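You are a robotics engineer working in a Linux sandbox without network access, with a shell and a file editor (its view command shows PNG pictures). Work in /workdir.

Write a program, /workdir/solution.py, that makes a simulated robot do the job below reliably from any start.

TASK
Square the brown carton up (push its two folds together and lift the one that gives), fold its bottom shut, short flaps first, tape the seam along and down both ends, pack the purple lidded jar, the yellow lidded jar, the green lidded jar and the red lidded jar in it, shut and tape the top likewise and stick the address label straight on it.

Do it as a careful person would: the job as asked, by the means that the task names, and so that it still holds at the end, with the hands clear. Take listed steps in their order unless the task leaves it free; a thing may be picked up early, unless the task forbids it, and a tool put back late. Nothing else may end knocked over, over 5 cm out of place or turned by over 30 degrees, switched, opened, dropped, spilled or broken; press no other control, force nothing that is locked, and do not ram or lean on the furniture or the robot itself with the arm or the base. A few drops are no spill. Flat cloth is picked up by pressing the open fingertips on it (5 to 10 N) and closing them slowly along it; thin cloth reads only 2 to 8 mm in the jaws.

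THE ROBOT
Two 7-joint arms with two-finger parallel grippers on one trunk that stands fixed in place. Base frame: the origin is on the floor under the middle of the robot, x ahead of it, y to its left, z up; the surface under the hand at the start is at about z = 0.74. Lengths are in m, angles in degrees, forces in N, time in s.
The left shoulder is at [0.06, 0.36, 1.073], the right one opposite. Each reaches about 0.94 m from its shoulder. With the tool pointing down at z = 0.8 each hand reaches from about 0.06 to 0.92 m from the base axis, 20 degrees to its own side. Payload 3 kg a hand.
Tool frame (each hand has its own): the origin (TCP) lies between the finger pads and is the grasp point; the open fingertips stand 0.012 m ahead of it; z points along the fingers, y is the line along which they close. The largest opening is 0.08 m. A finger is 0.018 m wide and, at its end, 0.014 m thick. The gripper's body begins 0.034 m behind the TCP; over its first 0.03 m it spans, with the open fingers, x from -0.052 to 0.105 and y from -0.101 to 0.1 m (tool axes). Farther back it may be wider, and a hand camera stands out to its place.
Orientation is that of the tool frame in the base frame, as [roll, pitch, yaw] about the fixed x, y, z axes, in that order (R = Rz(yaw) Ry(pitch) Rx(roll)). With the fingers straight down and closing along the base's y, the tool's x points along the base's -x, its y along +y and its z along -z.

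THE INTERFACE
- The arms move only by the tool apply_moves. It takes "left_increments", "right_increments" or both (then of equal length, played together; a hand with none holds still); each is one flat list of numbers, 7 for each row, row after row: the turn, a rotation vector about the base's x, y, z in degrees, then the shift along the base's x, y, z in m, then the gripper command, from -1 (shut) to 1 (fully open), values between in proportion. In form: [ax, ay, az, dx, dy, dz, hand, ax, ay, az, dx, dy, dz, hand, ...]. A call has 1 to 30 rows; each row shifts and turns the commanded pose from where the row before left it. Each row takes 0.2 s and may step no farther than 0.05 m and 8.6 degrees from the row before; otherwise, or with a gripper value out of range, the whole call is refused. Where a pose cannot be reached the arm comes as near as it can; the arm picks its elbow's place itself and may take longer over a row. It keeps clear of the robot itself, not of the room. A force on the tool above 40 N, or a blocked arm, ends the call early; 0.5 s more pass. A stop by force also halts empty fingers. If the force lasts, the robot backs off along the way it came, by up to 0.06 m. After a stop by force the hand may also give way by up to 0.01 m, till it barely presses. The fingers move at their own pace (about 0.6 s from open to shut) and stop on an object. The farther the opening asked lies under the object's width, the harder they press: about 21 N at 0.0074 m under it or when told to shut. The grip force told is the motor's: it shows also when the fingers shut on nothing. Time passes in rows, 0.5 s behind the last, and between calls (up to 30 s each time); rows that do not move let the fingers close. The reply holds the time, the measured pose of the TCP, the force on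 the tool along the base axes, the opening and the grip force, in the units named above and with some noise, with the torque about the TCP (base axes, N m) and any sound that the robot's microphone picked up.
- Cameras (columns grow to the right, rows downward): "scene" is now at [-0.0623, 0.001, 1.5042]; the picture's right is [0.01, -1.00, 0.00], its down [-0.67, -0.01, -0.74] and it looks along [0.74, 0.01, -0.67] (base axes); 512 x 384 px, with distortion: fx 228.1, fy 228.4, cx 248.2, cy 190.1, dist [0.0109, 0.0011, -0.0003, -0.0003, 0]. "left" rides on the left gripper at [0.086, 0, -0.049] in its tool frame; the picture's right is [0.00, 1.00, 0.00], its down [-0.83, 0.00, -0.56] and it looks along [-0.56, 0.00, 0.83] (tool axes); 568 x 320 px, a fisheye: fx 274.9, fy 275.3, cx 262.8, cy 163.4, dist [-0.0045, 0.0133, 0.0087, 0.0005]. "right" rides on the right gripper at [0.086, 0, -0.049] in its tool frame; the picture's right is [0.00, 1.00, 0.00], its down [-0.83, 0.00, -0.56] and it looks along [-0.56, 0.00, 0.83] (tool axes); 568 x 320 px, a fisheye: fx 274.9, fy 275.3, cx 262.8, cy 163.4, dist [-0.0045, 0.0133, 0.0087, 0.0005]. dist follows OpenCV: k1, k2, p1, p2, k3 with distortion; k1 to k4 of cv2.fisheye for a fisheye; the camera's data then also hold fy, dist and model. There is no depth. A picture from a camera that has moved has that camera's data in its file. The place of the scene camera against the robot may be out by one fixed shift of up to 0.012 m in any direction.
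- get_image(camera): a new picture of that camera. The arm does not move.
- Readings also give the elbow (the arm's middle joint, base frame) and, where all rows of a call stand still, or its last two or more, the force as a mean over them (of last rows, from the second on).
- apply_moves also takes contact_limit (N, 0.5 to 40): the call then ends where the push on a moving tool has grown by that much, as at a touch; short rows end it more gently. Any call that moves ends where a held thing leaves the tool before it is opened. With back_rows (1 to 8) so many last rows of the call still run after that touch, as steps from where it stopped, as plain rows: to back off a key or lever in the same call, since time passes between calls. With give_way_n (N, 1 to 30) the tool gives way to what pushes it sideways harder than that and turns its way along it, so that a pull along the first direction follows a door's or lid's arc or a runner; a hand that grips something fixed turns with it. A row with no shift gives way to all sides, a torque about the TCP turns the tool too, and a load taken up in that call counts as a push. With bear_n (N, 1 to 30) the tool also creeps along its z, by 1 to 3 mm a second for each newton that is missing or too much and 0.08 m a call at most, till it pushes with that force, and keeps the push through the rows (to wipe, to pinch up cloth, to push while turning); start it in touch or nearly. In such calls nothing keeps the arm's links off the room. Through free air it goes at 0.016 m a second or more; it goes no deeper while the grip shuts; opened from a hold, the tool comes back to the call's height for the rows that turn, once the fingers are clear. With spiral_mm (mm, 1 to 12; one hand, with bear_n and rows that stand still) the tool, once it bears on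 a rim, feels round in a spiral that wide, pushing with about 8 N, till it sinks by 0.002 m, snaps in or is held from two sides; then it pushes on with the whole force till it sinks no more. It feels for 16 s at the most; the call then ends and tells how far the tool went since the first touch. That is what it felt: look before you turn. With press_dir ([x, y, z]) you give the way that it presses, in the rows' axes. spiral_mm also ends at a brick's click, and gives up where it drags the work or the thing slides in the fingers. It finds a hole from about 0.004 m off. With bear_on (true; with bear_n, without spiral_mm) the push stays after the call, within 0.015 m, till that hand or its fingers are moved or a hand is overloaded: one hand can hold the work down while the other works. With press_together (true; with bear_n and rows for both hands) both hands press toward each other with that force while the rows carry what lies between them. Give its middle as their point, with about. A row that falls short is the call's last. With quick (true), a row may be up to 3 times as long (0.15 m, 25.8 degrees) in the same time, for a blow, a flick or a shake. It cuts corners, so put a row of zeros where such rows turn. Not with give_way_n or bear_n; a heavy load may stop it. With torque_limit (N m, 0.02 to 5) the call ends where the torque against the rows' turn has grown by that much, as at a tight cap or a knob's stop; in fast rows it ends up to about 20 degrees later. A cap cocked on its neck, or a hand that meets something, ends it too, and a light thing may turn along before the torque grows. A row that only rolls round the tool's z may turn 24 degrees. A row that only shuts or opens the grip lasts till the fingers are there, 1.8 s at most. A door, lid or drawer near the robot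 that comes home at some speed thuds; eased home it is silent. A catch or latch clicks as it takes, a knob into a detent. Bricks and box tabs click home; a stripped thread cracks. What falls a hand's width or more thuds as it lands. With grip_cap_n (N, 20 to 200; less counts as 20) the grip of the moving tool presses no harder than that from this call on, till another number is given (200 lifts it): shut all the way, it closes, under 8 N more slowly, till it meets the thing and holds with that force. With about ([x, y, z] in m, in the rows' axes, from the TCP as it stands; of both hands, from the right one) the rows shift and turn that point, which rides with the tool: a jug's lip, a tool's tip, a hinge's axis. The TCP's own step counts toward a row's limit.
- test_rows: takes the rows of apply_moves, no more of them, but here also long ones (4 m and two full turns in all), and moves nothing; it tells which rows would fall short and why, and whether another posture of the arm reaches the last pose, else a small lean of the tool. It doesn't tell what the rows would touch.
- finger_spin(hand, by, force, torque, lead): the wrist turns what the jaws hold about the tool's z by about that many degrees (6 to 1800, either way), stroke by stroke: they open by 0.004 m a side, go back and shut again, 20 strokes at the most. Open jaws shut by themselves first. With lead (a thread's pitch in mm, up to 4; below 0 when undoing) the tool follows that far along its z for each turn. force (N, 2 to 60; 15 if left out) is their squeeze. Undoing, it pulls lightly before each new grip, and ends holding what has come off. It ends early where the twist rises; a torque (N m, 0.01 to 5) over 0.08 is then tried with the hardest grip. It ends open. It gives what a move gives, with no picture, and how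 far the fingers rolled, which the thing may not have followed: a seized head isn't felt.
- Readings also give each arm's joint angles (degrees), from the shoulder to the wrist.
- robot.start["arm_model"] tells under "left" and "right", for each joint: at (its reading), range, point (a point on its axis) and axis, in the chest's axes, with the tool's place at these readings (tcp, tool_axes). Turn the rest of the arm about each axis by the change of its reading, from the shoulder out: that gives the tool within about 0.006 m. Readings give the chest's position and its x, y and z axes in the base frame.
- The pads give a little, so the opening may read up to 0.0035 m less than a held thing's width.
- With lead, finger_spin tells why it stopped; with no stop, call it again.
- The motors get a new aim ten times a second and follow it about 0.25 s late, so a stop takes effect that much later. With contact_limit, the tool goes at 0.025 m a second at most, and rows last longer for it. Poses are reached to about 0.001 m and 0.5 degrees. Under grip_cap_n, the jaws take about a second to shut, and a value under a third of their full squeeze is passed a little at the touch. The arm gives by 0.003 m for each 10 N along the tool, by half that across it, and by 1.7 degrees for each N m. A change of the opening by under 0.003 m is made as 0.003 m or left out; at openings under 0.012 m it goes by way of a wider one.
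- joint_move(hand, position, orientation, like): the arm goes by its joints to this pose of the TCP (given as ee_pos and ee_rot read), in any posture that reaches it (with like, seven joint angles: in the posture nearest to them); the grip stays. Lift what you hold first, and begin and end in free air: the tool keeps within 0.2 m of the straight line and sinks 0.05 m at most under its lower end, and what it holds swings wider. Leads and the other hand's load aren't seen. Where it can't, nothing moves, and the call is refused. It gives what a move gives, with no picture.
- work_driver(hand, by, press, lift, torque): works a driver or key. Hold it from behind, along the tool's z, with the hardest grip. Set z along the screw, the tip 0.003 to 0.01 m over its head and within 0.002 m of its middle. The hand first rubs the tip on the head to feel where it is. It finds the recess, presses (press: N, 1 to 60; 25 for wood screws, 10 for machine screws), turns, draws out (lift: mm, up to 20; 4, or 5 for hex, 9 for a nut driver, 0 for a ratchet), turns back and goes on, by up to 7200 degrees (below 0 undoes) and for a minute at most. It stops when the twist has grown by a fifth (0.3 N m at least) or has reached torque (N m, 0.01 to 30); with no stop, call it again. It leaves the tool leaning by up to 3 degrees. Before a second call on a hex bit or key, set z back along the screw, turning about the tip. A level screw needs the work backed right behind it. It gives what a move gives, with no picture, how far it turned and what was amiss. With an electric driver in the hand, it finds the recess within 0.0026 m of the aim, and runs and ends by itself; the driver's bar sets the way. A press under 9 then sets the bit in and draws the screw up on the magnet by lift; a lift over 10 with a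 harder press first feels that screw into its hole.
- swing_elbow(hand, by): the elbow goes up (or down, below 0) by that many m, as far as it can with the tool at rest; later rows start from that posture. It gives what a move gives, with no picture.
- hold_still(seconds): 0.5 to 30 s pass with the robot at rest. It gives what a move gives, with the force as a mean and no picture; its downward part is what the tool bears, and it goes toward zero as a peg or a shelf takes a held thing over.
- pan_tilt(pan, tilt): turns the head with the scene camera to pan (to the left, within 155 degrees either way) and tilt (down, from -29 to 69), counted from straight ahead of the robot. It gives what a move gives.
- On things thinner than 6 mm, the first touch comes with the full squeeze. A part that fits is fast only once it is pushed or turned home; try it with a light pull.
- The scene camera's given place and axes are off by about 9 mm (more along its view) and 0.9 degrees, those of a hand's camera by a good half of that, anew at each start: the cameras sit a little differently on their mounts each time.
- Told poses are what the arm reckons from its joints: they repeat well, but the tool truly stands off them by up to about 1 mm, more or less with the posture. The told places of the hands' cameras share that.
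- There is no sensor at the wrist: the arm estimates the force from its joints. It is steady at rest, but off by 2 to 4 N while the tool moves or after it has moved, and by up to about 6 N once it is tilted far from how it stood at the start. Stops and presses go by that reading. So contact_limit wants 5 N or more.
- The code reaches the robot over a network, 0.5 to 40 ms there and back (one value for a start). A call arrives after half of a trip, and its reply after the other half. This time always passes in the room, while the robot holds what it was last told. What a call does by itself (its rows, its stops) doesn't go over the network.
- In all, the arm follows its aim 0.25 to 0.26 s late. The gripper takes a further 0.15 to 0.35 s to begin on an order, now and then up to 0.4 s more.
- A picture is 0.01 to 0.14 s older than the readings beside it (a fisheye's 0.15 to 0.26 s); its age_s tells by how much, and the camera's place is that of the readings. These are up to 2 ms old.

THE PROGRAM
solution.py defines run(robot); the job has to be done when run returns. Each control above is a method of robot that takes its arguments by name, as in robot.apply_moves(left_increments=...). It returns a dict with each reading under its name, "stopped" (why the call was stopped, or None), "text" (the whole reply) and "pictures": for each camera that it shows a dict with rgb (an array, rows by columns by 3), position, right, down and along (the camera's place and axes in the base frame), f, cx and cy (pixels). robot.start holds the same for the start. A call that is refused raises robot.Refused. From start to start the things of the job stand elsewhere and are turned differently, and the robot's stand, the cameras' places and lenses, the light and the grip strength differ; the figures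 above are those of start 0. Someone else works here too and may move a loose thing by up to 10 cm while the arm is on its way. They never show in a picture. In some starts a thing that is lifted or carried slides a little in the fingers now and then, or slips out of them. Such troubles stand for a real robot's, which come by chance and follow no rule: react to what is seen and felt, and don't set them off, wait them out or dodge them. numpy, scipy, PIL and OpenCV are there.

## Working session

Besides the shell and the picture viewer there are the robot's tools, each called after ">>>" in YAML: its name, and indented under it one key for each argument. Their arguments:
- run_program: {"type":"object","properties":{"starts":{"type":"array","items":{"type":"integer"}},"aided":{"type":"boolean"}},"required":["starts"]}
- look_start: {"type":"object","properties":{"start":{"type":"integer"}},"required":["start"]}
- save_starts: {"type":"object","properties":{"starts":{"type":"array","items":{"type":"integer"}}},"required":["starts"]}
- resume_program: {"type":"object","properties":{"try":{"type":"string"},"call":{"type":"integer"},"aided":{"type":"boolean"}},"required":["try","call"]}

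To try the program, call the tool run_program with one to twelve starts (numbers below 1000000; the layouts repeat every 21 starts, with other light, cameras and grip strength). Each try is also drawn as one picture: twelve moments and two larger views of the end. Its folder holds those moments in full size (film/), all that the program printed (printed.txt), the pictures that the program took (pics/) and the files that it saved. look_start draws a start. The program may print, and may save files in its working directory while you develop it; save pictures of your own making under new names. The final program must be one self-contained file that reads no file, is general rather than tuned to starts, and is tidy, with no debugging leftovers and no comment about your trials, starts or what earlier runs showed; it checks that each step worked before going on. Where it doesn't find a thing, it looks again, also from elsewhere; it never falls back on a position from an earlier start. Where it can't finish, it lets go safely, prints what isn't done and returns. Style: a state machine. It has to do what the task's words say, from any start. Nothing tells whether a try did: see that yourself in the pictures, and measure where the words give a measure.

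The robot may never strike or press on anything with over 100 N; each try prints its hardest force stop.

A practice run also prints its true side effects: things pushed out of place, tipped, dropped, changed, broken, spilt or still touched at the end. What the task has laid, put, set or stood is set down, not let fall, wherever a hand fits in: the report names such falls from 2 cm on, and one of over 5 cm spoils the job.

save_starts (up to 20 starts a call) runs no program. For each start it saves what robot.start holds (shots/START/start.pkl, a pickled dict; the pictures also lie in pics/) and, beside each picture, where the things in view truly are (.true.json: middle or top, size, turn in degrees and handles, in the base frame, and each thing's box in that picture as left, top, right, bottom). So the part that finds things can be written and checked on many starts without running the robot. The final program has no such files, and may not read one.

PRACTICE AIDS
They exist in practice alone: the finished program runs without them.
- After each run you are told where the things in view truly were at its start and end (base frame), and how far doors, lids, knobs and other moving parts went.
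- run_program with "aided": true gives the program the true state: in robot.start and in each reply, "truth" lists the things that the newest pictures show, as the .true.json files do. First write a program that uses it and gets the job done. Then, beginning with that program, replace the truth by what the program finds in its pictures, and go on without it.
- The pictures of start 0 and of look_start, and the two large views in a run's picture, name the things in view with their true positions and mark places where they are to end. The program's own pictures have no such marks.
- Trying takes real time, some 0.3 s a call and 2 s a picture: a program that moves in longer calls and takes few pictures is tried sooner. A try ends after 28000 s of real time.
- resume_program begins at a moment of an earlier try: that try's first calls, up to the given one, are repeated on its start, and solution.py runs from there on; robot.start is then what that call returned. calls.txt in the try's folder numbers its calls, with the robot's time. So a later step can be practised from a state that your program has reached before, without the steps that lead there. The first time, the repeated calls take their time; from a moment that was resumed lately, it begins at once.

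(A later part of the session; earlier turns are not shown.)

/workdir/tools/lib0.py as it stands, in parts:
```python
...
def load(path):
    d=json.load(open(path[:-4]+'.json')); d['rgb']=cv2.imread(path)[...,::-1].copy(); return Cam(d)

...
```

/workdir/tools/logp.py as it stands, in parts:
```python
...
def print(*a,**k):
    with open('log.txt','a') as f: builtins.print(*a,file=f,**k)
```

>>> run_program:
  starts: [3,8,9,11,15,42,43,44]
  aided: true

```text
start 3: the program ran to its end; ended at 979 s after 547 calls; force stops 0; side effects: gift jar3 was dropped, not set down; red lidded jar was let fall 8 cm into its place; picture: runs/073_start3/film.png
truly, at the start (base frame, m): brown carton middle [0.722, -0.006, 0.742], turned -103.0 degrees; purple lidded jar middle [0.748, 0.287, 0.782], turned -85.0 degrees; brown carton inside top [0.678, 0.004, 0.813], turned -103.0 degrees; yellow lidded jar middle [0.768, 0.199, 0.782], turned -67.0 degrees; green lidded jar middle [0.832, 0.306, 0.782], turned -72.0 degrees; red lidded jar middle [0.852, 0.218, 0.782], turned -89.0 degrees; address label middle [0.848, -0.295, 0.815], turned -93.0 degrees; brown carton back wall middle [0.69, -0.142, 0.751], turned to 178.0 degrees (shut 90.0, open 0.0); brown carton back bottom flap middle [0.606, -0.123, 0.751], turned to 0.0 degrees (shut 90.0, open 0.0); brown carton right bottom flap middle [0.604, -0.148, 0.744], turned to -0.0 degrees (shut 90.0, open 0.0); brown carton back top flap middle [0.774, -0.162, 0.751], turned to 0.0 degrees (shut 90.0, open 0.0); brown carton left wall middle [0.727, 0.018, 0.748], turned to 2.0 degrees (shut 90.0, open 0.0); brown carton front bottom flap middle [0.637, 0.014, 0.742], turned to 0.0 degrees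 (shut 90.0, open 0.0); brown carton left bottom flap middle [0.647, 0.037, 0.748], turned to 0.0 degrees (shut 90.0, open 0.0); brown carton front top flap middle [0.806, -0.026, 0.742], turned to 0.0 degrees (shut 90.0, open 0.0); brown carton left top flap middle [0.807, 0.0, 0.748], turned to 0.0 degrees (shut 90.0, open 0.0)
truly, at the end (base frame, m): brown carton middle [0.722, -0.006, 0.742], turned -103.0 degrees; purple lidded jar middle [0.75, 0.29, 0.782], turned -88.0 degrees; brown carton inside top [0.678, 0.004, 0.813], turned -103.0 degrees; yellow lidded jar middle [0.77, 0.2, 0.782], turned -74.0 degrees; green lidded jar middle [0.834, 0.309, 0.782], turned -71.0 degrees; red lidded jar middle [0.834, 0.225, 0.782], turned -94.0 degrees; address label middle [0.848, -0.295, 0.815], turned -93.0 degrees; parcel board middle [0.801, 0.253, 0.745], turned -77.0 degrees; brown carton left wall middle [0.727, 0.018, 0.748], turned to 2.0 degrees (shut 90.0, open 0.0); brown carton left bottom flap middle [0.647, 0.037, 0.748], turned to 0.0 degrees (shut 90.0, open 0.0); brown carton left top flap middle [0.807, 0.0, 0.748], turned to 0.0 degrees (shut 90.0, open 0.0); brown carton front bottom flap middle [0.637, 0.014, 0.742], turned to 0.0 degrees (shut 90.0, open 0.0); brown carton front top flap middle [0.806, -0.026, 0.742], turned to 0.0 degrees (shut 90.0, open 0.0); brown carton right bottom flap middle [0.604, -0.148, 0.744], turned to -0.0 degrees (shut 90.0, open 0.0); brown carton back bottom flap middle [0.606, -0.123, 0.751], turned to 0.0 degrees (shut 90.0, open 0.0); red tape gun middle [0.745, -0.425, 0.769], turned 10.0 degrees
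truly, parts that move: brown carton back wall turns from 90 (shut) to 0 (open) degrees: 178 at the start, 178 to 178 on the way, 178 at the end; brown carton back bottom flap turns from 90 (shut) to 0 (open) degrees: 0 at the start, 0 to 0 on the way, 0 at the end; brown carton right bottom flap turns from 90 (shut) to 0 (open) degrees: -0 at the start, -0 to -0 on the way, -0 at the end; brown carton back top flap turns from 90 (shut) to 0 (open) degrees: 0 at the start, 0 to 0 on the way, 0 at the end; brown carton left wall turns from 90 (shut) to 0 (open) degrees: 2 at the start, 2 to 2 on the way, 2 at the end; brown carton front bottom flap turns from 90 (shut) to 0 (open) degrees: 0 at the start, 0 to 0 on the way, 0 at the end; brown carton left bottom flap turns from 90 (shut) to 0 (open) degrees: 0 at the start, 0 to 0 on the way, 0 at the end; brown carton front top flap turns from 90 (shut) to 0 (open) degrees: 0 at the start, 0 to 0 on the way, 0 at the end
Setback in take_jar: stopped in row 5 (left hand): the held thing left the tool; the commanded pose is now the measured one
Setback in take_jar: stopped in row 3 (left hand): the held thing left the tool; the commanded pose is now the measured one
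Setback in take_jar: stopped in row 3 (left hand): the held thing left the tool; the commanded pose is now the measured one

start 8: the program ran to its end; ended at 979 s after 527 calls; force stops 0; side effects: gift jar0 was dropped, not set down; purple lidded jar was let fall 9 cm into its place; picture: runs/073_start8/film.png
truly, at the start (base frame, m): brown carton middle [0.711, 0.019, 0.742], turned -85.0 degrees; purple lidded jar middle [0.76, 0.311, 0.782], turned -96.0 degrees; brown carton inside top [0.666, 0.015, 0.813], turned -85.0 degrees; yellow lidded jar middle [0.764, 0.221, 0.782], turned -78.0 degrees; green lidded jar middle [0.846, 0.314, 0.782], turned -83.0 degrees; red lidded jar middle [0.85, 0.224, 0.782], turned -100.0 degrees; address label middle [0.836, -0.275, 0.815], turned -99.0 degrees; brown carton back bottom flap middle [0.636, -0.127, 0.751], turned to 0.0 degrees (shut 90.0, open 0.0); brown carton front bottom flap middle [0.625, 0.012, 0.742], turned to 0.0 degrees (shut 90.0, open 0.0); brown carton left bottom flap middle [0.627, 0.037, 0.748], turned to 0.0 degrees (shut 90.0, open 0.0); brown carton back wall middle [0.722, -0.121, 0.751], turned to 178.0 degrees (shut 90.0, open 0.0); brown carton left wall middle [0.709, 0.044, 0.748], turned to 2.0 degrees (shut 90.0, open 0.0); brown carton back top flap middle [0.808, -0.114, 0.751], turned to 0.0 degrees (shut 90.0, open 0.0); brown carton front top flap middle [0.797, 0.026, 0.742], turned to 0.0 degrees (shut 90.0, open 0.0); brown carton left top flap middle [0.791, 0.05, 0.748], turned to 0.0 degrees (shut 90.0, open 0.0); label feeder middle [0.861, -0.279, 0.777], turned -99.0 degrees
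truly, at the end (base frame, m): brown carton middle [0.711, 0.019, 0.742], turned -85.0 degrees; purple lidded jar middle [0.741, 0.323, 0.782], turned -101.0 degrees; brown carton inside top [0.666, 0.015, 0.813], turned -85.0 degrees; yellow lidded jar middle [0.764, 0.224, 0.782], turned -77.0 degrees; green lidded jar middle [0.847, 0.319, 0.782], turned -85.0 degrees; red lidded jar middle [0.851, 0.23, 0.782], turned -106.0 degrees; address label middle [0.836, -0.275, 0.815], turned -99.0 degrees; parcel board middle [0.805, 0.267, 0.745], turned -88.0 degrees; brown carton left top flap middle [0.791, 0.05, 0.748], turned to 0.0 degrees (shut 90.0, open 0.0); brown carton left wall middle [0.709, 0.044, 0.748], turned to 2.0 degrees (shut 90.0, open 0.0); brown carton right bottom flap middle [0.642, -0.152, 0.744], turned to -0.0 degrees (shut 90.0, open 0.0); brown carton front top flap middle [0.797, 0.026, 0.742], turned to 0.0 degrees (shut 90.0, open 0.0); brown carton left bottom flap middle [0.627, 0.037, 0.748], turned to 0.0 degrees (shut 90.0, open 0.0); brown carton back bottom flap middle [0.636, -0.127, 0.751], turned to 0.0 degrees (shut 90.0, open 0.0); red tape gun middle [0.759, -0.447, 0.769], turned 15.0 degrees; brown carton front bottom flap middle [0.625, 0.012, 0.742], turned to 0.0 degrees (shut 90.0, open 0.0)
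truly, parts that move: brown carton back bottom flap turns from 90 (shut) to 0 (open) degrees: 0 at the start, 0 to 0 on the way, 0 at the end; brown carton front bottom flap turns from 90 (shut) to 0 (open) degrees: 0 at the start, 0 to 0 on the way, 0 at the end; brown carton left bottom flap turns from 90 (shut) to 0 (open) degrees: 0 at the start, 0 to 0 on the way, 0 at the end; brown carton back wall turns from 90 (shut) to 0 (open) degrees: 178 at the start, 178 to 178 on the way, 178 at the end; brown carton left wall turns from 90 (shut) to 0 (open) degrees: 2 at the start, 2 to 2 on the way, 2 at the end; brown carton back top flap turns from 90 (shut) to 0 (open) degrees: 0 at the start, 0 to 0 on the way, 0 at the end; brown carton front top flap turns from 90 (shut) to 0 (open) degrees: 0 at the start, 0 to 0 on the way, 0 at the end; brown carton left top flap turns from 90 (shut) to 0 (open) degrees: 0 at the start, 0 to 0 on the way, 0 at the end
Setback in take_jar: stopped in row 5 (left hand): the held thing left the tool; the commanded pose is now the measured one

start 9: the program ran to its end; ended at 954 s after 507 calls; force stops 0; side effects: none; picture: runs/073_start9/film.png
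truly, at the start (base frame, m): brown carton middle [0.727, 0.029, 0.742], turned -88.0 degrees; purple lidded jar middle [0.76, 0.312, 0.782], turned -96.0 degrees; brown carton inside top [0.683, 0.028, 0.813], turned -88.0 degrees; yellow lidded jar middle [0.763, 0.222, 0.782], turned -78.0 degrees; green lidded jar middle [0.846, 0.315, 0.782], turned -83.0 degrees; red lidded jar middle [0.849, 0.225, 0.782], turned -100.0 degrees; address label middle [0.818, -0.289, 0.815], turned -99.0 degrees; brown carton back bottom flap middle [0.646, -0.114, 0.751], turned to 0.0 degrees (shut 90.0, open 0.0); brown carton back wall middle [0.732, -0.111, 0.751], turned to 178.0 degrees (shut 90.0, open 0.0); brown carton front bottom flap middle [0.641, 0.026, 0.742], turned to 0.0 degrees (shut 90.0, open 0.0); brown carton left bottom flap middle [0.644, 0.051, 0.748], turned to 0.0 degrees (shut 90.0, open 0.0); brown carton left wall middle [0.726, 0.054, 0.748], turned to 2.0 degrees (shut 90.0, open 0.0); brown carton back top flap middle [0.819, -0.108, 0.751], turned to 0.0 degrees (shut 90.0, open 0.0); parcel board middle [0.804, 0.269, 0.745], turned -88.0 degrees; label feeder middle [0.844, -0.293, 0.777], turned -99.0 degrees
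truly, at the end (base frame, m): brown carton middle [0.727, 0.029, 0.742], turned -88.0 degrees; purple lidded jar middle [0.76, 0.313, 0.782], turned -100.0 degrees; brown carton inside top [0.683, 0.028, 0.813], turned -88.0 degrees; yellow lidded jar middle [0.764, 0.22, 0.782], turned -74.0 degrees; green lidded jar middle [0.847, 0.314, 0.782], turned -84.0 degrees; red lidded jar middle [0.849, 0.226, 0.782], turned -107.0 degrees; address label middle [0.818, -0.289, 0.815], turned -99.0 degrees; parcel board middle [0.805, 0.269, 0.745], turned -88.0 degrees; brown carton left top flap middle [0.809, 0.057, 0.748], turned to 0.0 degrees (shut 90.0, open 0.0); brown carton front top flap middle [0.814, 0.032, 0.742], turned to 0.0 degrees (shut 90.0, open 0.0); brown carton left wall middle [0.726, 0.054, 0.748], turned to 2.0 degrees (shut 90.0, open 0.0); brown carton left bottom flap middle [0.644, 0.051, 0.748], turned to 0.0 degrees (shut 90.0, open 0.0); brown carton front bottom flap middle [0.641, 0.026, 0.742], turned to 0.0 degrees (shut 90.0, open 0.0); red tape gun middle [0.745, -0.425, 0.769], turned 10.0 degrees; brown carton right bottom flap middle [0.651, -0.139, 0.744], turned to -0.0 degrees (shut 90.0, open 0.0); brown carton back bottom flap middle [0.646, -0.114, 0.751], turned to 0.0 degrees (shut 90.0, open 0.0)
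truly, parts that move: brown carton back bottom flap turns from 90 (shut) to 0 (open) degrees: 0 at the start, 0 to 0 on the way, 0 at the end; brown carton back wall turns from 90 (shut) to 0 (open) degrees: 178 at the start, 178 to 178 on the way, 178 at the end; brown carton front bottom flap turns from 90 (shut) to 0 (open) degrees: 0 at the start, 0 to 0 on the way, 0 at the end; brown carton left bottom flap turns from 90 (shut) to 0 (open) degrees: 0 at the start, 0 to 0 on the way, 0 at the end; brown carton left wall turns from 90 (shut) to 0 (open) degrees: 2 at the start, 2 to 2 on the way, 2 at the end; brown carton back top flap turns from 90 (shut) to 0 (open) degrees: 0 at the start, 0 to 0 on the way, 0 at the end; brown carton right bottom flap turns from 90 (shut) to 0 (open) degrees: -0 at the start, -0 to -0 on the way, -0 at the end; brown carton left top flap turns from 90 (shut) to 0 (open) degrees: 0 at the start, 0 to 0 on the way, 0 at the end

start 11: the program ran to its end; ended at 975 s after 548 calls; force stops 0; side effects: gift jar2 was dropped, not set down; green lidded jar was let fall 14 cm into its place; picture: runs/073_start11/film.png
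truly, at the start (base frame, m): brown carton middle [0.742, 0.018, 0.742], turned -88.0 degrees; purple lidded jar middle [0.761, 0.285, 0.782], turned -100.0 degrees; brown carton inside top [0.697, 0.016, 0.813], turned -88.0 degrees; yellow lidded jar middle [0.757, 0.195, 0.782], turned -82.0 degrees; green lidded jar middle [0.846, 0.282, 0.782], turned -87.0 degrees; red lidded jar middle [0.843, 0.192, 0.782], turned -104.0 degrees; address label middle [0.822, -0.276, 0.815], turned -92.0 degrees; brown carton back bottom flap middle [0.661, -0.125, 0.751], turned to 0.0 degrees (shut 90.0, open 0.0); brown carton back wall middle [0.747, -0.122, 0.751], turned to 178.0 degrees (shut 90.0, open 0.0); label feeder middle [0.848, -0.277, 0.777], turned -92.0 degrees; brown carton front bottom flap middle [0.655, 0.014, 0.742], turned to 0.0 degrees (shut 90.0, open 0.0); brown carton back top flap middle [0.834, -0.118, 0.751], turned to 0.0 degrees (shut 90.0, open 0.0); brown carton left bottom flap middle [0.658, 0.04, 0.748], turned to 0.0 degrees (shut 90.0, open 0.0); red tape gun middle [0.756, -0.464, 0.769], turned 3.0 degrees; brown carton left wall middle [0.741, 0.043, 0.748], turned to 2.0 degrees (shut 90.0, open 0.0)
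truly, at the end (base frame, m): brown carton middle [0.742, 0.018, 0.742], turned -88.0 degrees; purple lidded jar middle [0.76, 0.291, 0.782], turned -105.0 degrees; brown carton inside top [0.697, 0.016, 0.813], turned -88.0 degrees; yellow lidded jar middle [0.756, 0.194, 0.782], turned -77.0 degrees; green lidded jar middle [0.828, 0.35, 0.771], turned 48.0 degrees; red lidded jar middle [0.844, 0.192, 0.782], turned -110.0 degrees; address label middle [0.822, -0.276, 0.815], turned -92.0 degrees; parcel board middle [0.802, 0.238, 0.745], turned -92.0 degrees; brown carton left top flap middle [0.823, 0.047, 0.748], turned to 0.0 degrees (shut 90.0, open 0.0); brown carton front top flap middle [0.828, 0.022, 0.742], turned to 0.0 degrees (shut 90.0, open 0.0); brown carton left wall middle [0.741, 0.043, 0.748], turned to 2.0 degrees (shut 90.0, open 0.0); brown carton left bottom flap middle [0.658, 0.04, 0.748], turned to 0.0 degrees (shut 90.0, open 0.0); brown carton front bottom flap middle [0.655, 0.014, 0.742], turned to 0.0 degrees (shut 90.0, open 0.0); parcel leaflet middle [1.053, -0.054, 0.873], turned -88.0 degrees; brown carton back top flap middle [0.834, -0.118, 0.751], turned to 0.0 degrees (shut 90.0, open 0.0); brown carton right bottom flap middle [0.666, -0.15, 0.744], turned to -0.0 degrees (shut 90.0, open 0.0)
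truly, parts that move: brown carton back bottom flap turns from 90 (shut) to 0 (open) degrees: 0 at the start, 0 to 0 on the way, 0 at the end; brown carton back wall turns from 90 (shut) to 0 (open) degrees: 178 at the start, 178 to 178 on the way, 178 at the end; brown carton front bottom flap turns from 90 (shut) to 0 (open) degrees: 0 at the start, 0 to 0 on the way, 0 at the end; brown carton back top flap turns from 90 (shut) to 0 (open) degrees: 0 at the start, 0 to 0 on the way, 0 at the end; brown carton left bottom flap turns from 90 (shut) to 0 (open) degrees: 0 at the start, 0 to 0 on the way, 0 at the end; brown carton left wall turns from 90 (shut) to 0 (open) degrees: 2 at the start, 2 to 2 on the way, 2 at the end; brown carton right bottom flap turns from 90 (shut) to 0 (open) degrees: -0 at the start, -0 to -0 on the way, -0 at the end; brown carton left top flap turns from 90 (shut) to 0 (open) degrees: 0 at the start, 0 to 0 on the way, 0 at the end
Setback in take_jar: stopped in row 5 (left hand): the held thing left the tool; the commanded pose is now the measured one
Setback in take_jar: stopped in row 3 (left hand): the held thing left the tool; the commanded pose is now the measured one
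Setback in take_jar: stopped in row 3 (left hand): the held thing left the tool; the commanded pose is now the measured one
Setback in take_jar: stopped in row 3 (left hand): the held thing left the tool; the commanded pose is now the measured one

start 15: the program ran to its end; ended at 982 s after 525 calls; force stops 0; side effects: none; picture: runs/073_start15/film.png
truly, at the start (base frame, m): brown carton middle [0.723, 0.021, 0.742], turned -97.0 degrees; purple lidded jar middle [0.756, 0.284, 0.782], turned -88.0 degrees; brown carton inside top [0.678, 0.027, 0.813], turned -97.0 degrees; yellow lidded jar middle [0.772, 0.195, 0.782], turned -70.0 degrees; green lidded jar middle [0.84, 0.3, 0.782], turned -75.0 degrees; red lidded jar middle [0.857, 0.211, 0.782], turned -92.0 degrees; address label middle [0.852, -0.296, 0.815], turned -89.0 degrees; brown carton back bottom flap middle [0.619, -0.106, 0.751], turned to 0.0 degrees (shut 90.0, open 0.0); brown carton back wall middle [0.704, -0.117, 0.751], turned to 178.0 degrees (shut 90.0, open 0.0); brown carton front bottom flap middle [0.637, 0.033, 0.742], turned to 0.0 degrees (shut 90.0, open 0.0); brown carton back top flap middle [0.79, -0.129, 0.751], turned to 0.0 degrees (shut 90.0, open 0.0); brown carton left bottom flap middle [0.644, 0.057, 0.748], turned to 0.0 degrees (shut 90.0, open 0.0); parcel board middle [0.806, 0.248, 0.745], turned -80.0 degrees; brown carton left wall middle [0.726, 0.046, 0.748], turned to 2.0 degrees (shut 90.0, open 0.0); brown carton front top flap middle [0.808, 0.01, 0.742], turned to 0.0 degrees (shut 90.0, open 0.0); brown carton left top flap middle [0.808, 0.036, 0.748], turned to 0.0 degrees (shut 90.0, open 0.0)
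truly, at the end (base frame, m): brown carton middle [0.723, 0.021, 0.742], turned -97.0 degrees; purple lidded jar middle [0.754, 0.269, 0.782], turned -89.0 degrees; brown carton inside top [0.678, 0.027, 0.813], turned -97.0 degrees; yellow lidded jar middle [0.768, 0.18, 0.782], turned -77.0 degrees; green lidded jar middle [0.842, 0.28, 0.782], turned -68.0 degrees; red lidded jar middle [0.856, 0.19, 0.782], turned -92.0 degrees; address label middle [0.852, -0.296, 0.815], turned -89.0 degrees; parcel board middle [0.806, 0.247, 0.745], turned -80.0 degrees; brown carton left wall middle [0.726, 0.046, 0.748], turned to 2.0 degrees (shut 90.0, open 0.0); brown carton left bottom flap middle [0.644, 0.057, 0.748], turned to 0.0 degrees (shut 90.0, open 0.0); brown carton left top flap middle [0.808, 0.036, 0.748], turned to 0.0 degrees (shut 90.0, open 0.0); brown carton front bottom flap middle [0.637, 0.033, 0.742], turned to 0.0 degrees (shut 90.0, open 0.0); brown carton front top flap middle [0.808, 0.01, 0.742], turned to 0.0 degrees (shut 90.0, open 0.0); brown carton right bottom flap middle [0.619, -0.132, 0.744], turned to -0.0 degrees (shut 90.0, open 0.0); brown carton back bottom flap middle [0.619, -0.106, 0.751], turned to 0.0 degrees (shut 90.0, open 0.0); red tape gun middle [0.753, -0.443, 0.769], turned 0.0 degrees
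truly, parts that move: brown carton back bottom flap turns from 90 (shut) to 0 (open) degrees: 0 at the start, 0 to 0 on the way, 0 at the end; brown carton back wall turns from 90 (shut) to 0 (open) degrees: 178 at the start, 178 to 178 on the way, 178 at the end; brown carton front bottom flap turns from 90 (shut) to 0 (open) degrees: 0 at the start, 0 to 0 on the way, 0 at the end; brown carton back top flap turns from 90 (shut) to 0 (open) degrees: 0 at the start, 0 to 0 on the way, 0 at the end; brown carton left bottom flap turns from 90 (shut) to 0 (open) degrees: 0 at the start, 0 to 0 on the way, 0 at the end; brown carton left wall turns from 90 (shut) to 0 (open) degrees: 2 at the start, 2 to 2 on the way, 2 at the end; brown carton front top flap turns from 90 (shut) to 0 (open) degrees: 0 at the start, 0 to 0 on the way, 0 at the end; brown carton left top flap turns from 90 (shut) to 0 (open) degrees: 0 at the start, 0 to 0 on the way, 0 at the end

start 42: the program ran to its end; ended at 985 s after 533 calls; force stops 0; side effects: gift jar1 was dropped, not set down; yellow lidded jar was let fall 13 cm into its place; picture: runs/073_start42/film.png
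truly, at the start (base frame, m): brown carton middle [0.713, 0.023, 0.742], turned -82.0 degrees; purple lidded jar middle [0.771, 0.291, 0.782], turned -103.0 degrees; brown carton inside top [0.669, 0.017, 0.813], turned -82.0 degrees; yellow lidded jar middle [0.763, 0.201, 0.782], turned -85.0 degrees; green lidded jar middle [0.857, 0.283, 0.782], turned -90.0 degrees; red lidded jar middle [0.849, 0.193, 0.782], turned -107.0 degrees; address label middle [0.826, -0.281, 0.815], turned -85.0 degrees; brown carton back bottom flap middle [0.646, -0.127, 0.751], turned to 0.0 degrees (shut 90.0, open 0.0); brown carton left bottom flap middle [0.628, 0.037, 0.748], turned to 0.0 degrees (shut 90.0, open 0.0); brown carton back wall middle [0.732, -0.115, 0.751], turned to 178.0 degrees (shut 90.0, open 0.0); parcel board middle [0.81, 0.242, 0.745], turned -95.0 degrees; brown carton left wall middle [0.71, 0.048, 0.748], turned to 2.0 degrees (shut 90.0, open 0.0); brown carton front bottom flap middle [0.627, 0.012, 0.742], turned to 0.0 degrees (shut 90.0, open 0.0); brown carton left top flap middle [0.791, 0.059, 0.748], turned to 0.0 degrees (shut 90.0, open 0.0); brown carton back top flap middle [0.817, -0.104, 0.751], turned to 0.0 degrees (shut 90.0, open 0.0); brown carton front top flap middle [0.799, 0.035, 0.742], turned to 0.0 degrees (shut 90.0, open 0.0)
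truly, at the end (base frame, m): brown carton middle [0.713, 0.023, 0.742], turned -82.0 degrees; purple lidded jar middle [0.771, 0.291, 0.782], turned -105.0 degrees; brown carton inside top [0.669, 0.017, 0.813], turned -82.0 degrees; yellow lidded jar middle [0.735, 0.175, 0.775], turned -5.0 degrees; green lidded jar middle [0.855, 0.284, 0.782], turned -87.0 degrees; red lidded jar middle [0.85, 0.192, 0.782], turned -111.0 degrees; address label middle [0.826, -0.281, 0.815], turned -85.0 degrees; parcel board middle [0.81, 0.242, 0.745], turned -95.0 degrees; brown carton left top flap middle [0.791, 0.059, 0.748], turned to 0.0 degrees (shut 90.0, open 0.0); brown carton front top flap middle [0.799, 0.035, 0.742], turned to 0.0 degrees (shut 90.0, open 0.0); brown carton left wall middle [0.71, 0.048, 0.748], turned to 2.0 degrees (shut 90.0, open 0.0); brown carton back bottom flap middle [0.646, -0.127, 0.751], turned to 0.0 degrees (shut 90.0, open 0.0); red tape gun middle [0.762, -0.451, 0.769], turned 14.0 degrees; brown carton left bottom flap middle [0.628, 0.037, 0.748], turned to 0.0 degrees (shut 90.0, open 0.0); parcel leaflet middle [1.065, -0.012, 0.873], turned -94.0 degrees; brown carton back wall middle [0.732, -0.115, 0.751], turned to 178.0 degrees (shut 90.0, open 0.0)
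truly, parts that move: brown carton back bottom flap turns from 90 (shut) to 0 (open) degrees: 0 at the start, 0 to 0 on the way, 0 at the end; brown carton left bottom flap turns from 90 (shut) to 0 (open) degrees: 0 at the start, 0 to 0 on the way, 0 at the end; brown carton back wall turns from 90 (shut) to 0 (open) degrees: 178 at the start, 178 to 178 on the way, 178 at the end; brown carton left wall turns from 90 (shut) to 0 (open) degrees: 2 at the start, 2 to 2 on the way, 2 at the end; brown carton front bottom flap turns from 90 (shut) to 0 (open) degrees: 0 at the start, 0 to 0 on the way, 0 at the end; brown carton left top flap turns from 90 (shut) to 0 (open) degrees: 0 at the start, 0 to 0 on the way, 0 at the end; brown carton back top flap turns from 90 (shut) to 0 (open) degrees: 0 at the start, 0 to 0 on the way, 0 at the end; brown carton front top flap turns from 90 (shut) to 0 (open) degrees: 0 at the start, 0 to 0 on the way, 0 at the end
Setback in take_jar: stopped in row 3 (left hand): the held thing left the tool; the commanded pose is now the measured one
Setback in take_jar: stopped in row 3 (left hand): the held thing left the tool; the commanded pose is now the measured one
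Setback in put_jar: stopped in row 21 (left hand): the held thing left the tool; the commanded pose is now the measured one

start 43: the program ran to its end; ended at 966 s after 507 calls; force stops 0; side effects: none; picture: runs/073_start43/film.png
truly, at the start (base frame, m): brown carton middle [0.724, 0.006, 0.742], turned -105.0 degrees; purple lidded jar middle [0.762, 0.29, 0.782], turned -98.0 degrees; brown carton inside top [0.681, 0.017, 0.813], turned -105.0 degrees; yellow lidded jar middle [0.762, 0.2, 0.782], turned -80.0 degrees; green lidded jar middle [0.848, 0.29, 0.782], turned -85.0 degrees; red lidded jar middle [0.848, 0.2, 0.782], turned -102.0 degrees; address label middle [0.849, -0.3, 0.815], turned -83.0 degrees; brown carton back bottom flap middle [0.605, -0.108, 0.751], turned to 0.0 degrees (shut 90.0, open 0.0); brown carton right bottom flap middle [0.602, -0.133, 0.744], turned to -0.0 degrees (shut 90.0, open 0.0); brown carton back wall middle [0.688, -0.13, 0.751], turned to 178.0 degrees (shut 90.0, open 0.0); brown carton back top flap middle [0.772, -0.152, 0.751], turned to 0.0 degrees (shut 90.0, open 0.0); brown carton front bottom flap middle [0.64, 0.028, 0.742], turned to 0.0 degrees (shut 90.0, open 0.0); brown carton left bottom flap middle [0.65, 0.051, 0.748], turned to 0.0 degrees (shut 90.0, open 0.0); brown carton left wall middle [0.73, 0.03, 0.748], turned to 2.0 degrees (shut 90.0, open 0.0); brown carton front top flap middle [0.807, -0.016, 0.742], turned to 0.0 degrees (shut 90.0, open 0.0); brown carton left top flap middle [0.81, 0.009, 0.748], turned to 0.0 degrees (shut 90.0, open 0.0)
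truly, at the end (base frame, m): brown carton middle [0.724, 0.006, 0.742], turned -105.0 degrees; purple lidded jar middle [0.763, 0.289, 0.782], turned -102.0 degrees; brown carton inside top [0.681, 0.017, 0.813], turned -105.0 degrees; yellow lidded jar middle [0.765, 0.198, 0.782], turned -76.0 degrees; green lidded jar middle [0.846, 0.289, 0.782], turned -86.0 degrees; red lidded jar middle [0.848, 0.199, 0.782], turned -110.0 degrees; address label middle [0.849, -0.3, 0.815], turned -83.0 degrees; parcel board middle [0.805, 0.245, 0.745], turned -90.0 degrees; brown carton left top flap middle [0.81, 0.009, 0.748], turned to 0.0 degrees (shut 90.0, open 0.0); brown carton left wall middle [0.73, 0.03, 0.748], turned to 2.0 degrees (shut 90.0, open 0.0); brown carton front top flap middle [0.807, -0.016, 0.742], turned to 0.0 degrees (shut 90.0, open 0.0); brown carton left bottom flap middle [0.65, 0.051, 0.748], turned to 0.0 degrees (shut 90.0, open 0.0); brown carton front bottom flap middle [0.64, 0.028, 0.742], turned to 0.0 degrees (shut 90.0, open 0.0); brown carton right bottom flap middle [0.602, -0.133, 0.744], turned to -0.0 degrees (shut 90.0, open 0.0); red tape gun middle [0.746, -0.44, 0.769], turned 14.0 degrees; brown carton right wall middle [0.682, -0.154, 0.744], turned to 2.0 degrees (shut 90.0, open 0.0)
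truly, parts that move: brown carton back bottom flap turns from 90 (shut) to 0 (open) degrees: 0 at the start, 0 to 0 on the way, 0 at the end; brown carton right bottom flap turns from 90 (shut) to 0 (open) degrees: -0 at the start, -0 to -0 on the way, -0 at the end; brown carton back wall turns from 90 (shut) to 0 (open) degrees: 178 at the start, 178 to 178 on the way, 178 at the end; brown carton back top flap turns from 90 (shut) to 0 (open) degrees: 0 at the start, 0 to 0 on the way, 0 at the end; brown carton front bottom flap turns from 90 (shut) to 0 (open) degrees: 0 at the start, 0 to 0 on the way, 0 at the end; brown carton left bottom flap turns from 90 (shut) to 0 (open) degrees: 0 at the start, 0 to 0 on the way, 0 at the end; brown carton left wall turns from 90 (shut) to 0 (open) degrees: 2 at the start, 2 to 2 on the way, 2 at the end; brown carton front top flap turns from 90 (shut) to 0 (open) degrees: 0 at the start, 0 to 0 on the way, 0 at the end

start 44: the program ran to its end; ended at 955 s after 508 calls; force stops 0; side effects: none; picture: runs/073_start44/film.png
truly, at the start (base frame, m): brown carton middle [0.735, 0.008, 0.742], turned -83.0 degrees; purple lidded jar middle [0.752, 0.287, 0.782], turned -87.0 degrees; brown carton inside top [0.691, 0.003, 0.813], turned -83.0 degrees; yellow lidded jar middle [0.769, 0.199, 0.782], turned -69.0 degrees; green lidded jar middle [0.836, 0.303, 0.782], turned -74.0 degrees; red lidded jar middle [0.854, 0.215, 0.782], turned -91.0 degrees; address label middle [0.851, -0.284, 0.815], turned -87.0 degrees; brown carton back bottom flap middle [0.665, -0.141, 0.751], turned to 0.0 degrees (shut 90.0, open 0.0); brown carton back wall middle [0.751, -0.131, 0.751],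 turned to 178.0 degrees (shut 90.0, open 0.0); brown carton front bottom flap middle [0.649, -0.002, 0.742], turned to 0.0 degrees (shut 90.0, open 0.0); brown carton left bottom flap middle [0.65, 0.024, 0.748], turned to 0.0 degrees (shut 90.0, open 0.0); brown carton left wall middle [0.732, 0.033, 0.748], turned to 2.0 degrees (shut 90.0, open 0.0); red tape gun middle [0.737, -0.429, 0.769], turned 11.0 degrees; brown carton back top flap middle [0.837, -0.121, 0.751], turned to 0.0 degrees (shut 90.0, open 0.0); parcel board middle [0.803, 0.251, 0.745], turned -79.0 degrees; label feeder middle [0.877, -0.283, 0.777], turned -87.0 degrees
truly, at the end (base frame, m): brown carton middle [0.735, 0.008, 0.742], turned -83.0 degrees; purple lidded jar middle [0.752, 0.286, 0.782], turned -87.0 degrees; brown carton inside top [0.691, 0.003, 0.813], turned -83.0 degrees; yellow lidded jar middle [0.77, 0.196, 0.782], turned -70.0 degrees; green lidded jar middle [0.837, 0.301, 0.782], turned -68.0 degrees; red lidded jar middle [0.853, 0.21, 0.782], turned -92.0 degrees; address label middle [0.851, -0.284, 0.815], turned -87.0 degrees; parcel board middle [0.803, 0.251, 0.745], turned -79.0 degrees; brown carton left top flap middle [0.814, 0.043, 0.748], turned to 0.0 degrees (shut 90.0, open 0.0); brown carton front top flap middle [0.821, 0.018, 0.742], turned to 0.0 degrees (shut 90.0, open 0.0); brown carton left wall middle [0.732, 0.033, 0.748], turned to 2.0 degrees (shut 90.0, open 0.0); brown carton left bottom flap middle [0.65, 0.024, 0.748], turned to 0.0 degrees (shut 90.0, open 0.0); brown carton front bottom flap middle [0.649, -0.002, 0.742], turned to 0.0 degrees (shut 90.0, open 0.0); red tape gun middle [0.737, -0.429, 0.769], turned 11.0 degrees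; brown carton right bottom flap middle [0.672, -0.165, 0.744], turned to -0.0 degrees (shut 90.0, open 0.0); brown carton back bottom flap middle [0.665, -0.141, 0.751], turned to 0.0 degrees (shut 90.0, open 0.0)
truly, parts that move: brown carton back bottom flap turns from 90 (shut) to 0 (open) degrees: 0 at the start, 0 to 0 on the way, 0 at the end; brown carton back wall turns from 90 (shut) to 0 (open) degrees: 178 at the start, 178 to 178 on the way, 178 at the end; brown carton front bottom flap turns from 90 (shut) to 0 (open) degrees: 0 at the start, 0 to 0 on the way, 0 at the end; brown carton left bottom flap turns from 90 (shut) to 0 (open) degrees: 0 at the start, 0 to 0 on the way, 0 at the end; brown carton left wall turns from 90 (shut) to 0 (open) degrees: 2 at the start, 2 to 2 on the way, 2 at the end; brown carton back top flap turns from 90 (shut) to 0 (open) degrees: 0 at the start, 0 to 0 on the way, 0 at the end; brown carton left top flap turns from 90 (shut) to 0 (open) degrees: 0 at the start, 0 to 0 on the way, 0 at the end; brown carton right bottom flap turns from 90 (shut) to 0 (open) degrees: -0 at the start, -0 to -0 on the way, -0 at the end
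Setback in take_jar: stopped in row 3 (left hand): the held thing left the tool; the commanded pose is now the measured one
```

```bash
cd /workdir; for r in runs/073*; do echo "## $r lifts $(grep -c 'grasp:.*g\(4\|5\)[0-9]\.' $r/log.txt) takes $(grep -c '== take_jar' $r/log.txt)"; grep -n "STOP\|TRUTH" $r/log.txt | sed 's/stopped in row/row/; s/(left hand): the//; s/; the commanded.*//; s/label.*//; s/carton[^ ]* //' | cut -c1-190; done
```

```text
## runs/073_start11 lifts 55 takes 29
192:194 t344 take_jar:1567 |L [823,285,949] F[1.1,1.2,-0.9] g20.8 >> heard: thud STOP row 5  held thing left the tool
194:   TRUTH purple[762,285,782]y-105t0 yellow[757,195,782]y-82t0 green[828,350,771]y48t103 red[843,192,782]y-104t0 
237:237 t421 set_down:957 |L [763,286,816] F[1.4,2.0,-0.4] g49.6 STOP row 8  force on the tool changed by as much as was asked
344:339 t606 grasp:952 |L [761,288,837] F[4.8,0.0,0.9] g29.4 STOP row 3  held thing left the tool
346:   TRUTH purple[761,287,782]y-105t0 yellow[757,195,782]y-82t0 green[828,350,771]y48t103 red[843,192,782]y-109t0 
401:394 t700 grasp:952 |L [761,289,841] F[1.4,0.6,1.2] g39.7 STOP row 3  held thing left the tool
403:   TRUTH purple[761,288,782]y-105t0 yellow[757,195,782]y-82t0 green[828,350,771]y48t103 red[844,192,782]y-110t0 
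427:419 t742 set_down:957 |L [758,195,819] F[1.1,0.9,-0.3] g49.6 STOP row 8  force on the tool changed by as much as was asked
458:449 t791 grasp:952 |L [762,290,842] F[1.3,0.6,-0.6] g31.4 STOP row 3  held thing left the tool
460:   TRUTH purple[761,291,782]y-105t0 yellow[756,194,782]y-77t0 green[828,350,771]y48t103 red[844,192,782]y-110t0 
## runs/073_start15 lifts 56 takes 28
46:55 t88 set_down:957 |L [841,299,819] F[-0.3,0.2,2.8] g49.7 STOP row 8  force on the tool changed by as much as was asked
65:73 t122 set_down:957 |L [857,211,823] F[2.1,0.3,2.7] g49.3 STOP row 8  force on the tool changed by as much as was asked
445:433 t808 set_down:957 |L [857,190,795] F[1.0,2.0,3.4] g47.2 STOP row 8  force on the tool changed by as much as was asked
483:469 t876 set_down:957 |L [767,180,817] F[1.2,-0.4,1.8] g49.7 STOP row 8  force on the tool changed by as much as was asked
540:523 t979 set_down:957 |L [754,268,817] F[-0.8,1.4,3.7] g49.7 STOP row 8  force on the tool changed by as much as was asked
## runs/073_start3 lifts 57 takes 29
84:91 t158 set_down:957 |L [749,288,814] F[-1.1,1.0,0.5] g49.7 STOP row 8  force on the tool changed by as much as was asked
135:140 t244 take_jar:1567 |L [823,224,958] F[-0.5,0.0,0.6] g22.7 >> heard: thud STOP row 5  held thing left the tool
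137:   TRUTH purple[749,288,782]y-86t0 yellow[768,199,782]y-67t0 green[832,307,782]y-72t0 red[835,224,783]y-95t3 
192:195 t333 grasp:952 |L [832,307,840] F[0.0,1.3,-1.5] g27.3 STOP row 3  held thing left the tool
194:   TRUTH purple[749,288,782]y-87t0 yellow[769,199,782]y-68t0 green[833,306,782]y-71t0 red[834,223,782]y-95t0 
249:250 t423 grasp:952 |L [768,199,840] F[-0.5,0.0,-0.1] g40.3 STOP row 3  held thing left the tool
251:   TRUTH purple[750,288,782]y-87t0 yellow[768,199,782]y-68t0 green[833,306,782]y-71t0 red[833,223,782]y-94t0 
560:545 t976 set_down:957 |L [769,201,794] F[0.7,0.1,0.7] g47.3 STOP row 8  force on the tool changed by as much as was asked
## runs/073_start42 lifts 55 takes 28
84:91 t161 set_down:957 |L [772,291,815] F[-2.1,0.5,-1.4] g49.7 STOP row 8  force on the tool changed by as much as was asked
191:193 t348 grasp:952 |L [857,279,836] F[-0.5,2.0,-1.0] g40.0 STOP row 3  held thing left the tool
193:   TRUTH purple[772,289,782]y-105t0 yellow[764,200,782]y-93t0 green[856,279,782]y-87t0 red[848,191,782]y-108t0 
217:218 t392 set_down:957 |L [851,191,825] F[-0.2,1.1,-0.1] g49.3 STOP row 8  force on the tool changed by as much as was asked
236:236 t428 set_down:957 |L [772,290,819] F[-1.4,2.7,-1.2] g49.5 STOP row 8  force on the tool changed by as much as was asked
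274:272 t498 set_down:957 |L [856,280,818] F[-2.1,1.0,-1.7] g49.5 STOP row 8  force on the tool changed by as much as was asked
331:326 t602 set_down:957 |L [764,200,815] F[-2.2,0.2,-0.7] g49.5 STOP row 8  force on the tool changed by as much as was asked
381:374 t687 grasp:952 |L [772,289,840] F[-1.2,0.0,-0.7] g33.9 STOP row 3  held thing left the tool
383:   TRUTH purple[772,289,782]y-105t0 yellow[764,200,782]y-94t0 green[856,278,782]y-88t0 red[850,189,782]y-111t0 
406:398 t726 put_jar:1965 |L [748,203,916] F[1.0,1.0,-0.5] g0.0 >> heard: thud STOP row 21  held thing left the tool
408:   TRUTH purple[772,289,782]y-105t0 yellow[735,175,775]y-5t91 green[856,278,782]y-88t0 red[850,189,782]y-111t0 
## runs/073_start43 lifts 54 takes 27
407:397 t757 set_down:957 |L [762,197,796] F[-0.1,1.2,2.0] g47.1 STOP row 8  force on the tool changed by as much as was asked
## runs/073_start44 lifts 53 takes 27
153:157 t279 grasp:952 |L [750,286,834] F[0.7,1.6,1.9] g36.7 STOP row 3  held thing left the tool
155:   TRUTH purple[751,286,782]y-87t0 yellow[770,198,782]y-70t0 green[836,303,782]y-71t0 red[853,213,782]y-92t0 
## runs/073_start8 lifts 56 takes 28
154:158 t279 take_jar:1567 |L [732,311,951] F[-0.2,-0.9,-1.8] g40.7 >> heard: thud STOP row 5  held thing left the tool
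156:   TRUTH purple[741,315,783]y-98t2 yellow[764,220,782]y-78t0 green[847,313,782]y-84t0 red[850,223,782]y-104t0 
541:525 t976 set_down:957 |L [739,322,794] F[-0.4,-1.4,0.0] g47.5 STOP row 8  force on the tool changed by as much as was asked
## runs/073_start9 lifts 54 takes 27
27:37 t53 set_down:957 |L [764,221,820] F[1.0,-1.9,-1.2] g49.8 STOP row 8  force on the tool changed by as much as was asked
46:55 t87 set_down:957 |L [846,314,820] F[1.2,-0.1,1.1] g49.8 STOP row 8  force on the tool changed by as much as was asked
426:415 t780 set_down:957 |L [847,318,796] F[1.0,-0.4,0.2] g47.2 STOP row 8  force on the tool changed by as much as was asked
502:487 t918 set_down:957 |L [847,314,814] F[1.4,-2.5,0.9] g49.8 STOP row 8  force on the tool changed by as much as was asked
```

```bash
cd /workdir; sed -n 428,447p runs/073_start15/log.txt | cut -c1-200; echo; sed -n 545,561p runs/073_start3/log.txt | cut -c1-200; echo; sed -n 392,408p runs/073_start42/log.txt | cut -c1-200; grep -n "jar" runs/072_start42/log.txt | head -12 | cut -c1-160; grep -n "JAR" runs/072_start42/log.txt | head -4; python3 - <<'EOF'
import json,glob
f=sorted(glob.glob('/workdir/shots/0/**/*.true.json',recursive=True))[0]
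d=json.load(open(f))
for t in (d if isinstance(d,list) else d.get('things',d)):
    if 'jar' in str(t): print(t)
EOF
```

```text
417 t776 put_jar:1967 |L [840,280,848] F[1.9,0.6,1.4] g59.8 NEAR [purple l.stalk 9] [yellow l.body 10] [green l.box 9] [red l.body 9]
== take_stock (after call 417)
== take_jar (after call 417)
418 t779 find:980 |L [680,233,956] F[1.4,0.7,3.0] g79.7
   JAR red [854,198,814] score [[0.84,0.67]] ERR [-1.6,1.0,0.0]
421 t782 take_jar:1555 |L [855,191,850] F[1.5,1.1,3.1] g67.7
   JAR red [856,197,814] score [[0.74,0.29]] ERR [-0.4,0.1,0.0]
424 t785 take_jar:1562 |L [856,190,814] F[0.9,0.5,4.2] g67.7
425 t786 take_jar:1563 |L [856,190,789] F[-0.2,1.1,3.1] g67.7 NEAR [yellow l.stalk 0] [green l.body 5] [red l.stalk 7]
426 t788 grasp:948 |L [856,190,789] F[-1.1,1.5,2.9] g47.9 NEAR [yellow l.stalk 0] [green l.body 5] [red l.stalk 7]
427 t789 grasp:952 |L [856,190,819] F[0.4,0.9,1.6] g47.9 NEAR [yellow l.stalk 0] [green l.body 5] [red l.stalk 6]
428 t791 take_jar:1567 |L [828,196,936] F[1.0,0.7,-0.6] g47.9 NEAR [red l.stalk 6]
== put_jar (after call 428)
429 t792 put_jar:1961 |R [550,-330,1000] F[-0.8,-1.4,-2.2] g79.9
430 t795 put_jar:1962 |L [679,-46,935] F[1.2,1.4,-1.3] g47.9 q[49,44,-22,76,18,63,111]
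431 t801 put_jar:1963 |L [679,-46,800] F[-0.1,0.8,0.6] g47.9 q[47,56,-18,76,20,51,109]
432 t806 put_jar:1965 |L [856,190,819] F[0.7,0.6,1.7] g47.2 NEAR [red l.body 8]
433 t808 set_down:957 |L [857,190,795] F[1.0,2.0,3.4] g47.2 STOP stopped in row 8 (left hand): the force on the tool changed by as much as was asked; the commanded pose now lies on the row's line, as 
434 t810 set_down:959 |L [857,190,795] F[0.7,1.5,3.9] g60.1 NEAR [yellow l.stalk 4] [green l.body 11]
435 t811 put_jar:1967 |L [855,198,872] F[1.6,1.5,2.6] g60.1 NEAR [yellow l.stalk 4] [green l.body 11]

== take_jar (after call 529)
530 t947 find:980 |L [680,241,957] F[0.2,-2.3,-0.6] g80.1
   JAR yellow [769,201,814] score [[0.91,0.65]] ERR [-0.7,0.3,0.0]
533 t950 take_jar:1555 |L [769,202,851] F[0.3,0.1,-0.6] g67.9
   JAR yellow [769,201,814] score [[0.62,0.3]] ERR [-0.6,-0.2,0.0]
536 t952 take_jar:1562 |L [769,201,816] F[0.3,-0.1,-0.3] g67.9
537 t954 take_jar:1563 |L [768,200,791] F[-1.6,0.2,-0.9] g67.9 NEAR [purple l.body 11] [yellow l.stalk 11] [green l.body 11] [red l.body 11]
538 t956 grasp:948 |L [768,200,791] F[-1.7,0.5,-1.1] g47.9 NEAR [purple l.body 11] [yellow l.body 11] [green l.body 11] [red l.body 11]
539 t957 grasp:952 |L [769,202,821] F[0.9,1.3,-3.6] g47.9 NEAR [purple l.body 11] [yellow l.stalk 11] [green l.body 11] [red l.body 11]
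540 t958 take_jar:1567 |L [741,208,937] F[1.4,2.2,-4.9] g47.9 NEAR [yellow l.body 12]
== put_jar (after call 540)
541 t959 put_jar:1961 |R [550,-330,1000] F[-1.8,-0.9,-1.1] g80.1
542 t963 put_jar:1962 |L [603,-42,938] F[2.0,-0.4,-1.5] g47.9 q[50,31,-15,96,10,54,116]
543 t969 put_jar:1963 |L [603,-42,802] F[-0.8,1.5,-1.5] g47.9 q[51,45,-17,96,17,42,112]
544 t974 put_jar:1965 |L [769,201,820] F[1.6,-0.1,-2.4] g47.3 NEAR [yellow l.body 11]
545 t976 set_down:957 |L [769,201,794] F[0.7,0.1,0.7] g47.3 STOP stopped in row 8 (left hand): the force on the tool changed by as much as was asked; the commanded pose now lies on the row's line, as 
546 t978 set_down:959 |L [769,201,794] F[0.9,0.2,0.0] g60.2

== take_jar (after call 383)
384 t700 find:980 |L [680,240,979] F[-0.4,-0.1,-1.2] g80.1
   JAR yellow [765,199,814] score [[0.88,0.63]] ERR [1.1,-0.7,0.0]
387 t703 take_jar:1555 |L [765,199,873] F[-0.4,1.3,-1.2] g68.0
   JAR yellow [765,199,814] score [[0.84,0.35]] ERR [1.3,-0.7,0.0]
390 t705 take_jar:1562 |L [765,199,839] F[-0.4,1.8,-0.8] g68.0
391 t706 take_jar:1563 |L [765,199,813] F[0.2,1.4,-1.5] g68.0
392 t708 grasp:948 |L [765,199,813] F[0.1,1.7,-1.0] g49.7
393 t710 grasp:952 |L [765,199,843] F[1.0,1.0,-3.8] g49.7
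394 t711 take_jar:1567 |L [738,205,960] F[-0.4,0.3,-2.7] g49.7
== put_jar (after call 394)
395 t712 put_jar:1961 |R [550,-331,1000] F[0.7,0.6,0.6] g80.1
396 t716 put_jar:1962 |L [606,-42,960] F[-1.1,1.1,-4.0] g49.7 q[45,29,-11,95,6,56,119]
397 t722 put_jar:1963 |L [606,-42,825] F[0.6,1.3,-1.9] g49.7 q[50,42,-15,96,15,44,114]
398 t726 put_jar:1965 |L [748,203,916] F[1.0,1.0,-0.5] g0.0 >> heard: thud STOP stopped in row 21 (left hand): the held thing left the tool; the commanded pose is now the measured one
SETBACK put_jar stopped in row 21 (left hand): the held thing left the tool; the commanded pose is now the measured one
   TRUTH carton[713,23,742]y-82t0 purple[772,289,782]y-105t0 yellow[735,175,775]y-5t91 green[856,278,782]y-88t0 red[850,189,782]y-111t0 label[826,-281,815]y-85t0 gun[762,-451,769]y14t0
243:== take_jar (after call 253)
246:257 t489 take_jar:1555 |L [772,292,874] F[-0.9,1.4,-1.0] g67.8
248:260 t492 take_jar:1562 |L [771,292,838] F[-1.5,2.0,-0.7] g67.8
249:261 t493 take_jar:1563 |L [772,292,814] F[-0.5,2.1,-1.1] g67.8
252:264 t498 take_jar:1567 |L [743,294,961] F[0.0,2.5,-3.0] g49.7
253:== put_jar (after call 264)
254:265 t501 put_jar:1575 |R [549,-330,1001] F[0.0,1.6,0.6] g80.1
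255:266 t505 put_jar:1576 |L [606,-105,961] F[-0.2,2.3,-2.5] g49.7
256:267 t511 put_jar:1577 |L [606,-105,826] F[0.9,0.9,-3.5] g49.7
259:270 t515 put_jar:1580 |L [606,-105,860] F[-1.3,1.2,-1.3] g59.6
260:271 t519 put_jar:1581 |L [626,-16,986] F[-0.4,0.9,-0.9] g59.6
265:== take_jar (after call 275)
245:   JAR purple [772,290,814] score [[0.85,0.64]] ERR [1.0,-0.6,0.0]
247:   JAR purple [772,291,814] score [[0.81,0.33]] ERR [1.2,0.0,0.0]
264:   JAR purple [602,-106,811] score [[0.91]] ERR [0.9,-0.2,0.2]
267:   JAR yellow [764,201,814] score [[0.88,0.63]] ERR [0.7,-0.4,0.0]
{'name': 'purple lidded jar', 'centre': [0.771, 0.291, 0.782], 'size': [0.052, 0.052, 0.064], 'yaw': -103.0, 'tilt': 0, 'foot_top_z': [0.75, 0.814], 'box': [87, 250, 121, 286]}
{'name': 'yellow lidded jar', 'centre': [0.763, 0.201, 0.782], 'size': [0.052, 0.052, 0.064], 'yaw': -85.0, 'tilt': 0, 'foot_top_z': [0.75, 0.814], 'box': [59, 243, 91, 280]}
{'name': 'green lidded jar', 'centre': [0.857, 0.283, 0.782], 'size': [0.052, 0.052, 0.064], 'yaw': -90.0, 'tilt': 0, 'foot_top_z': [0.75, 0.814], 'box': [100, 270, 118, 291]}
{'name': 'red lidded jar', 'centre': [0.849, 0.193, 0.782], 'size': [0.052, 0.052, 0.064], 'yaw': -107.0, 'tilt': 0, 'foot_top_z': [0.75, 0.814], 'box': [71, 263, 99, 296]}
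```

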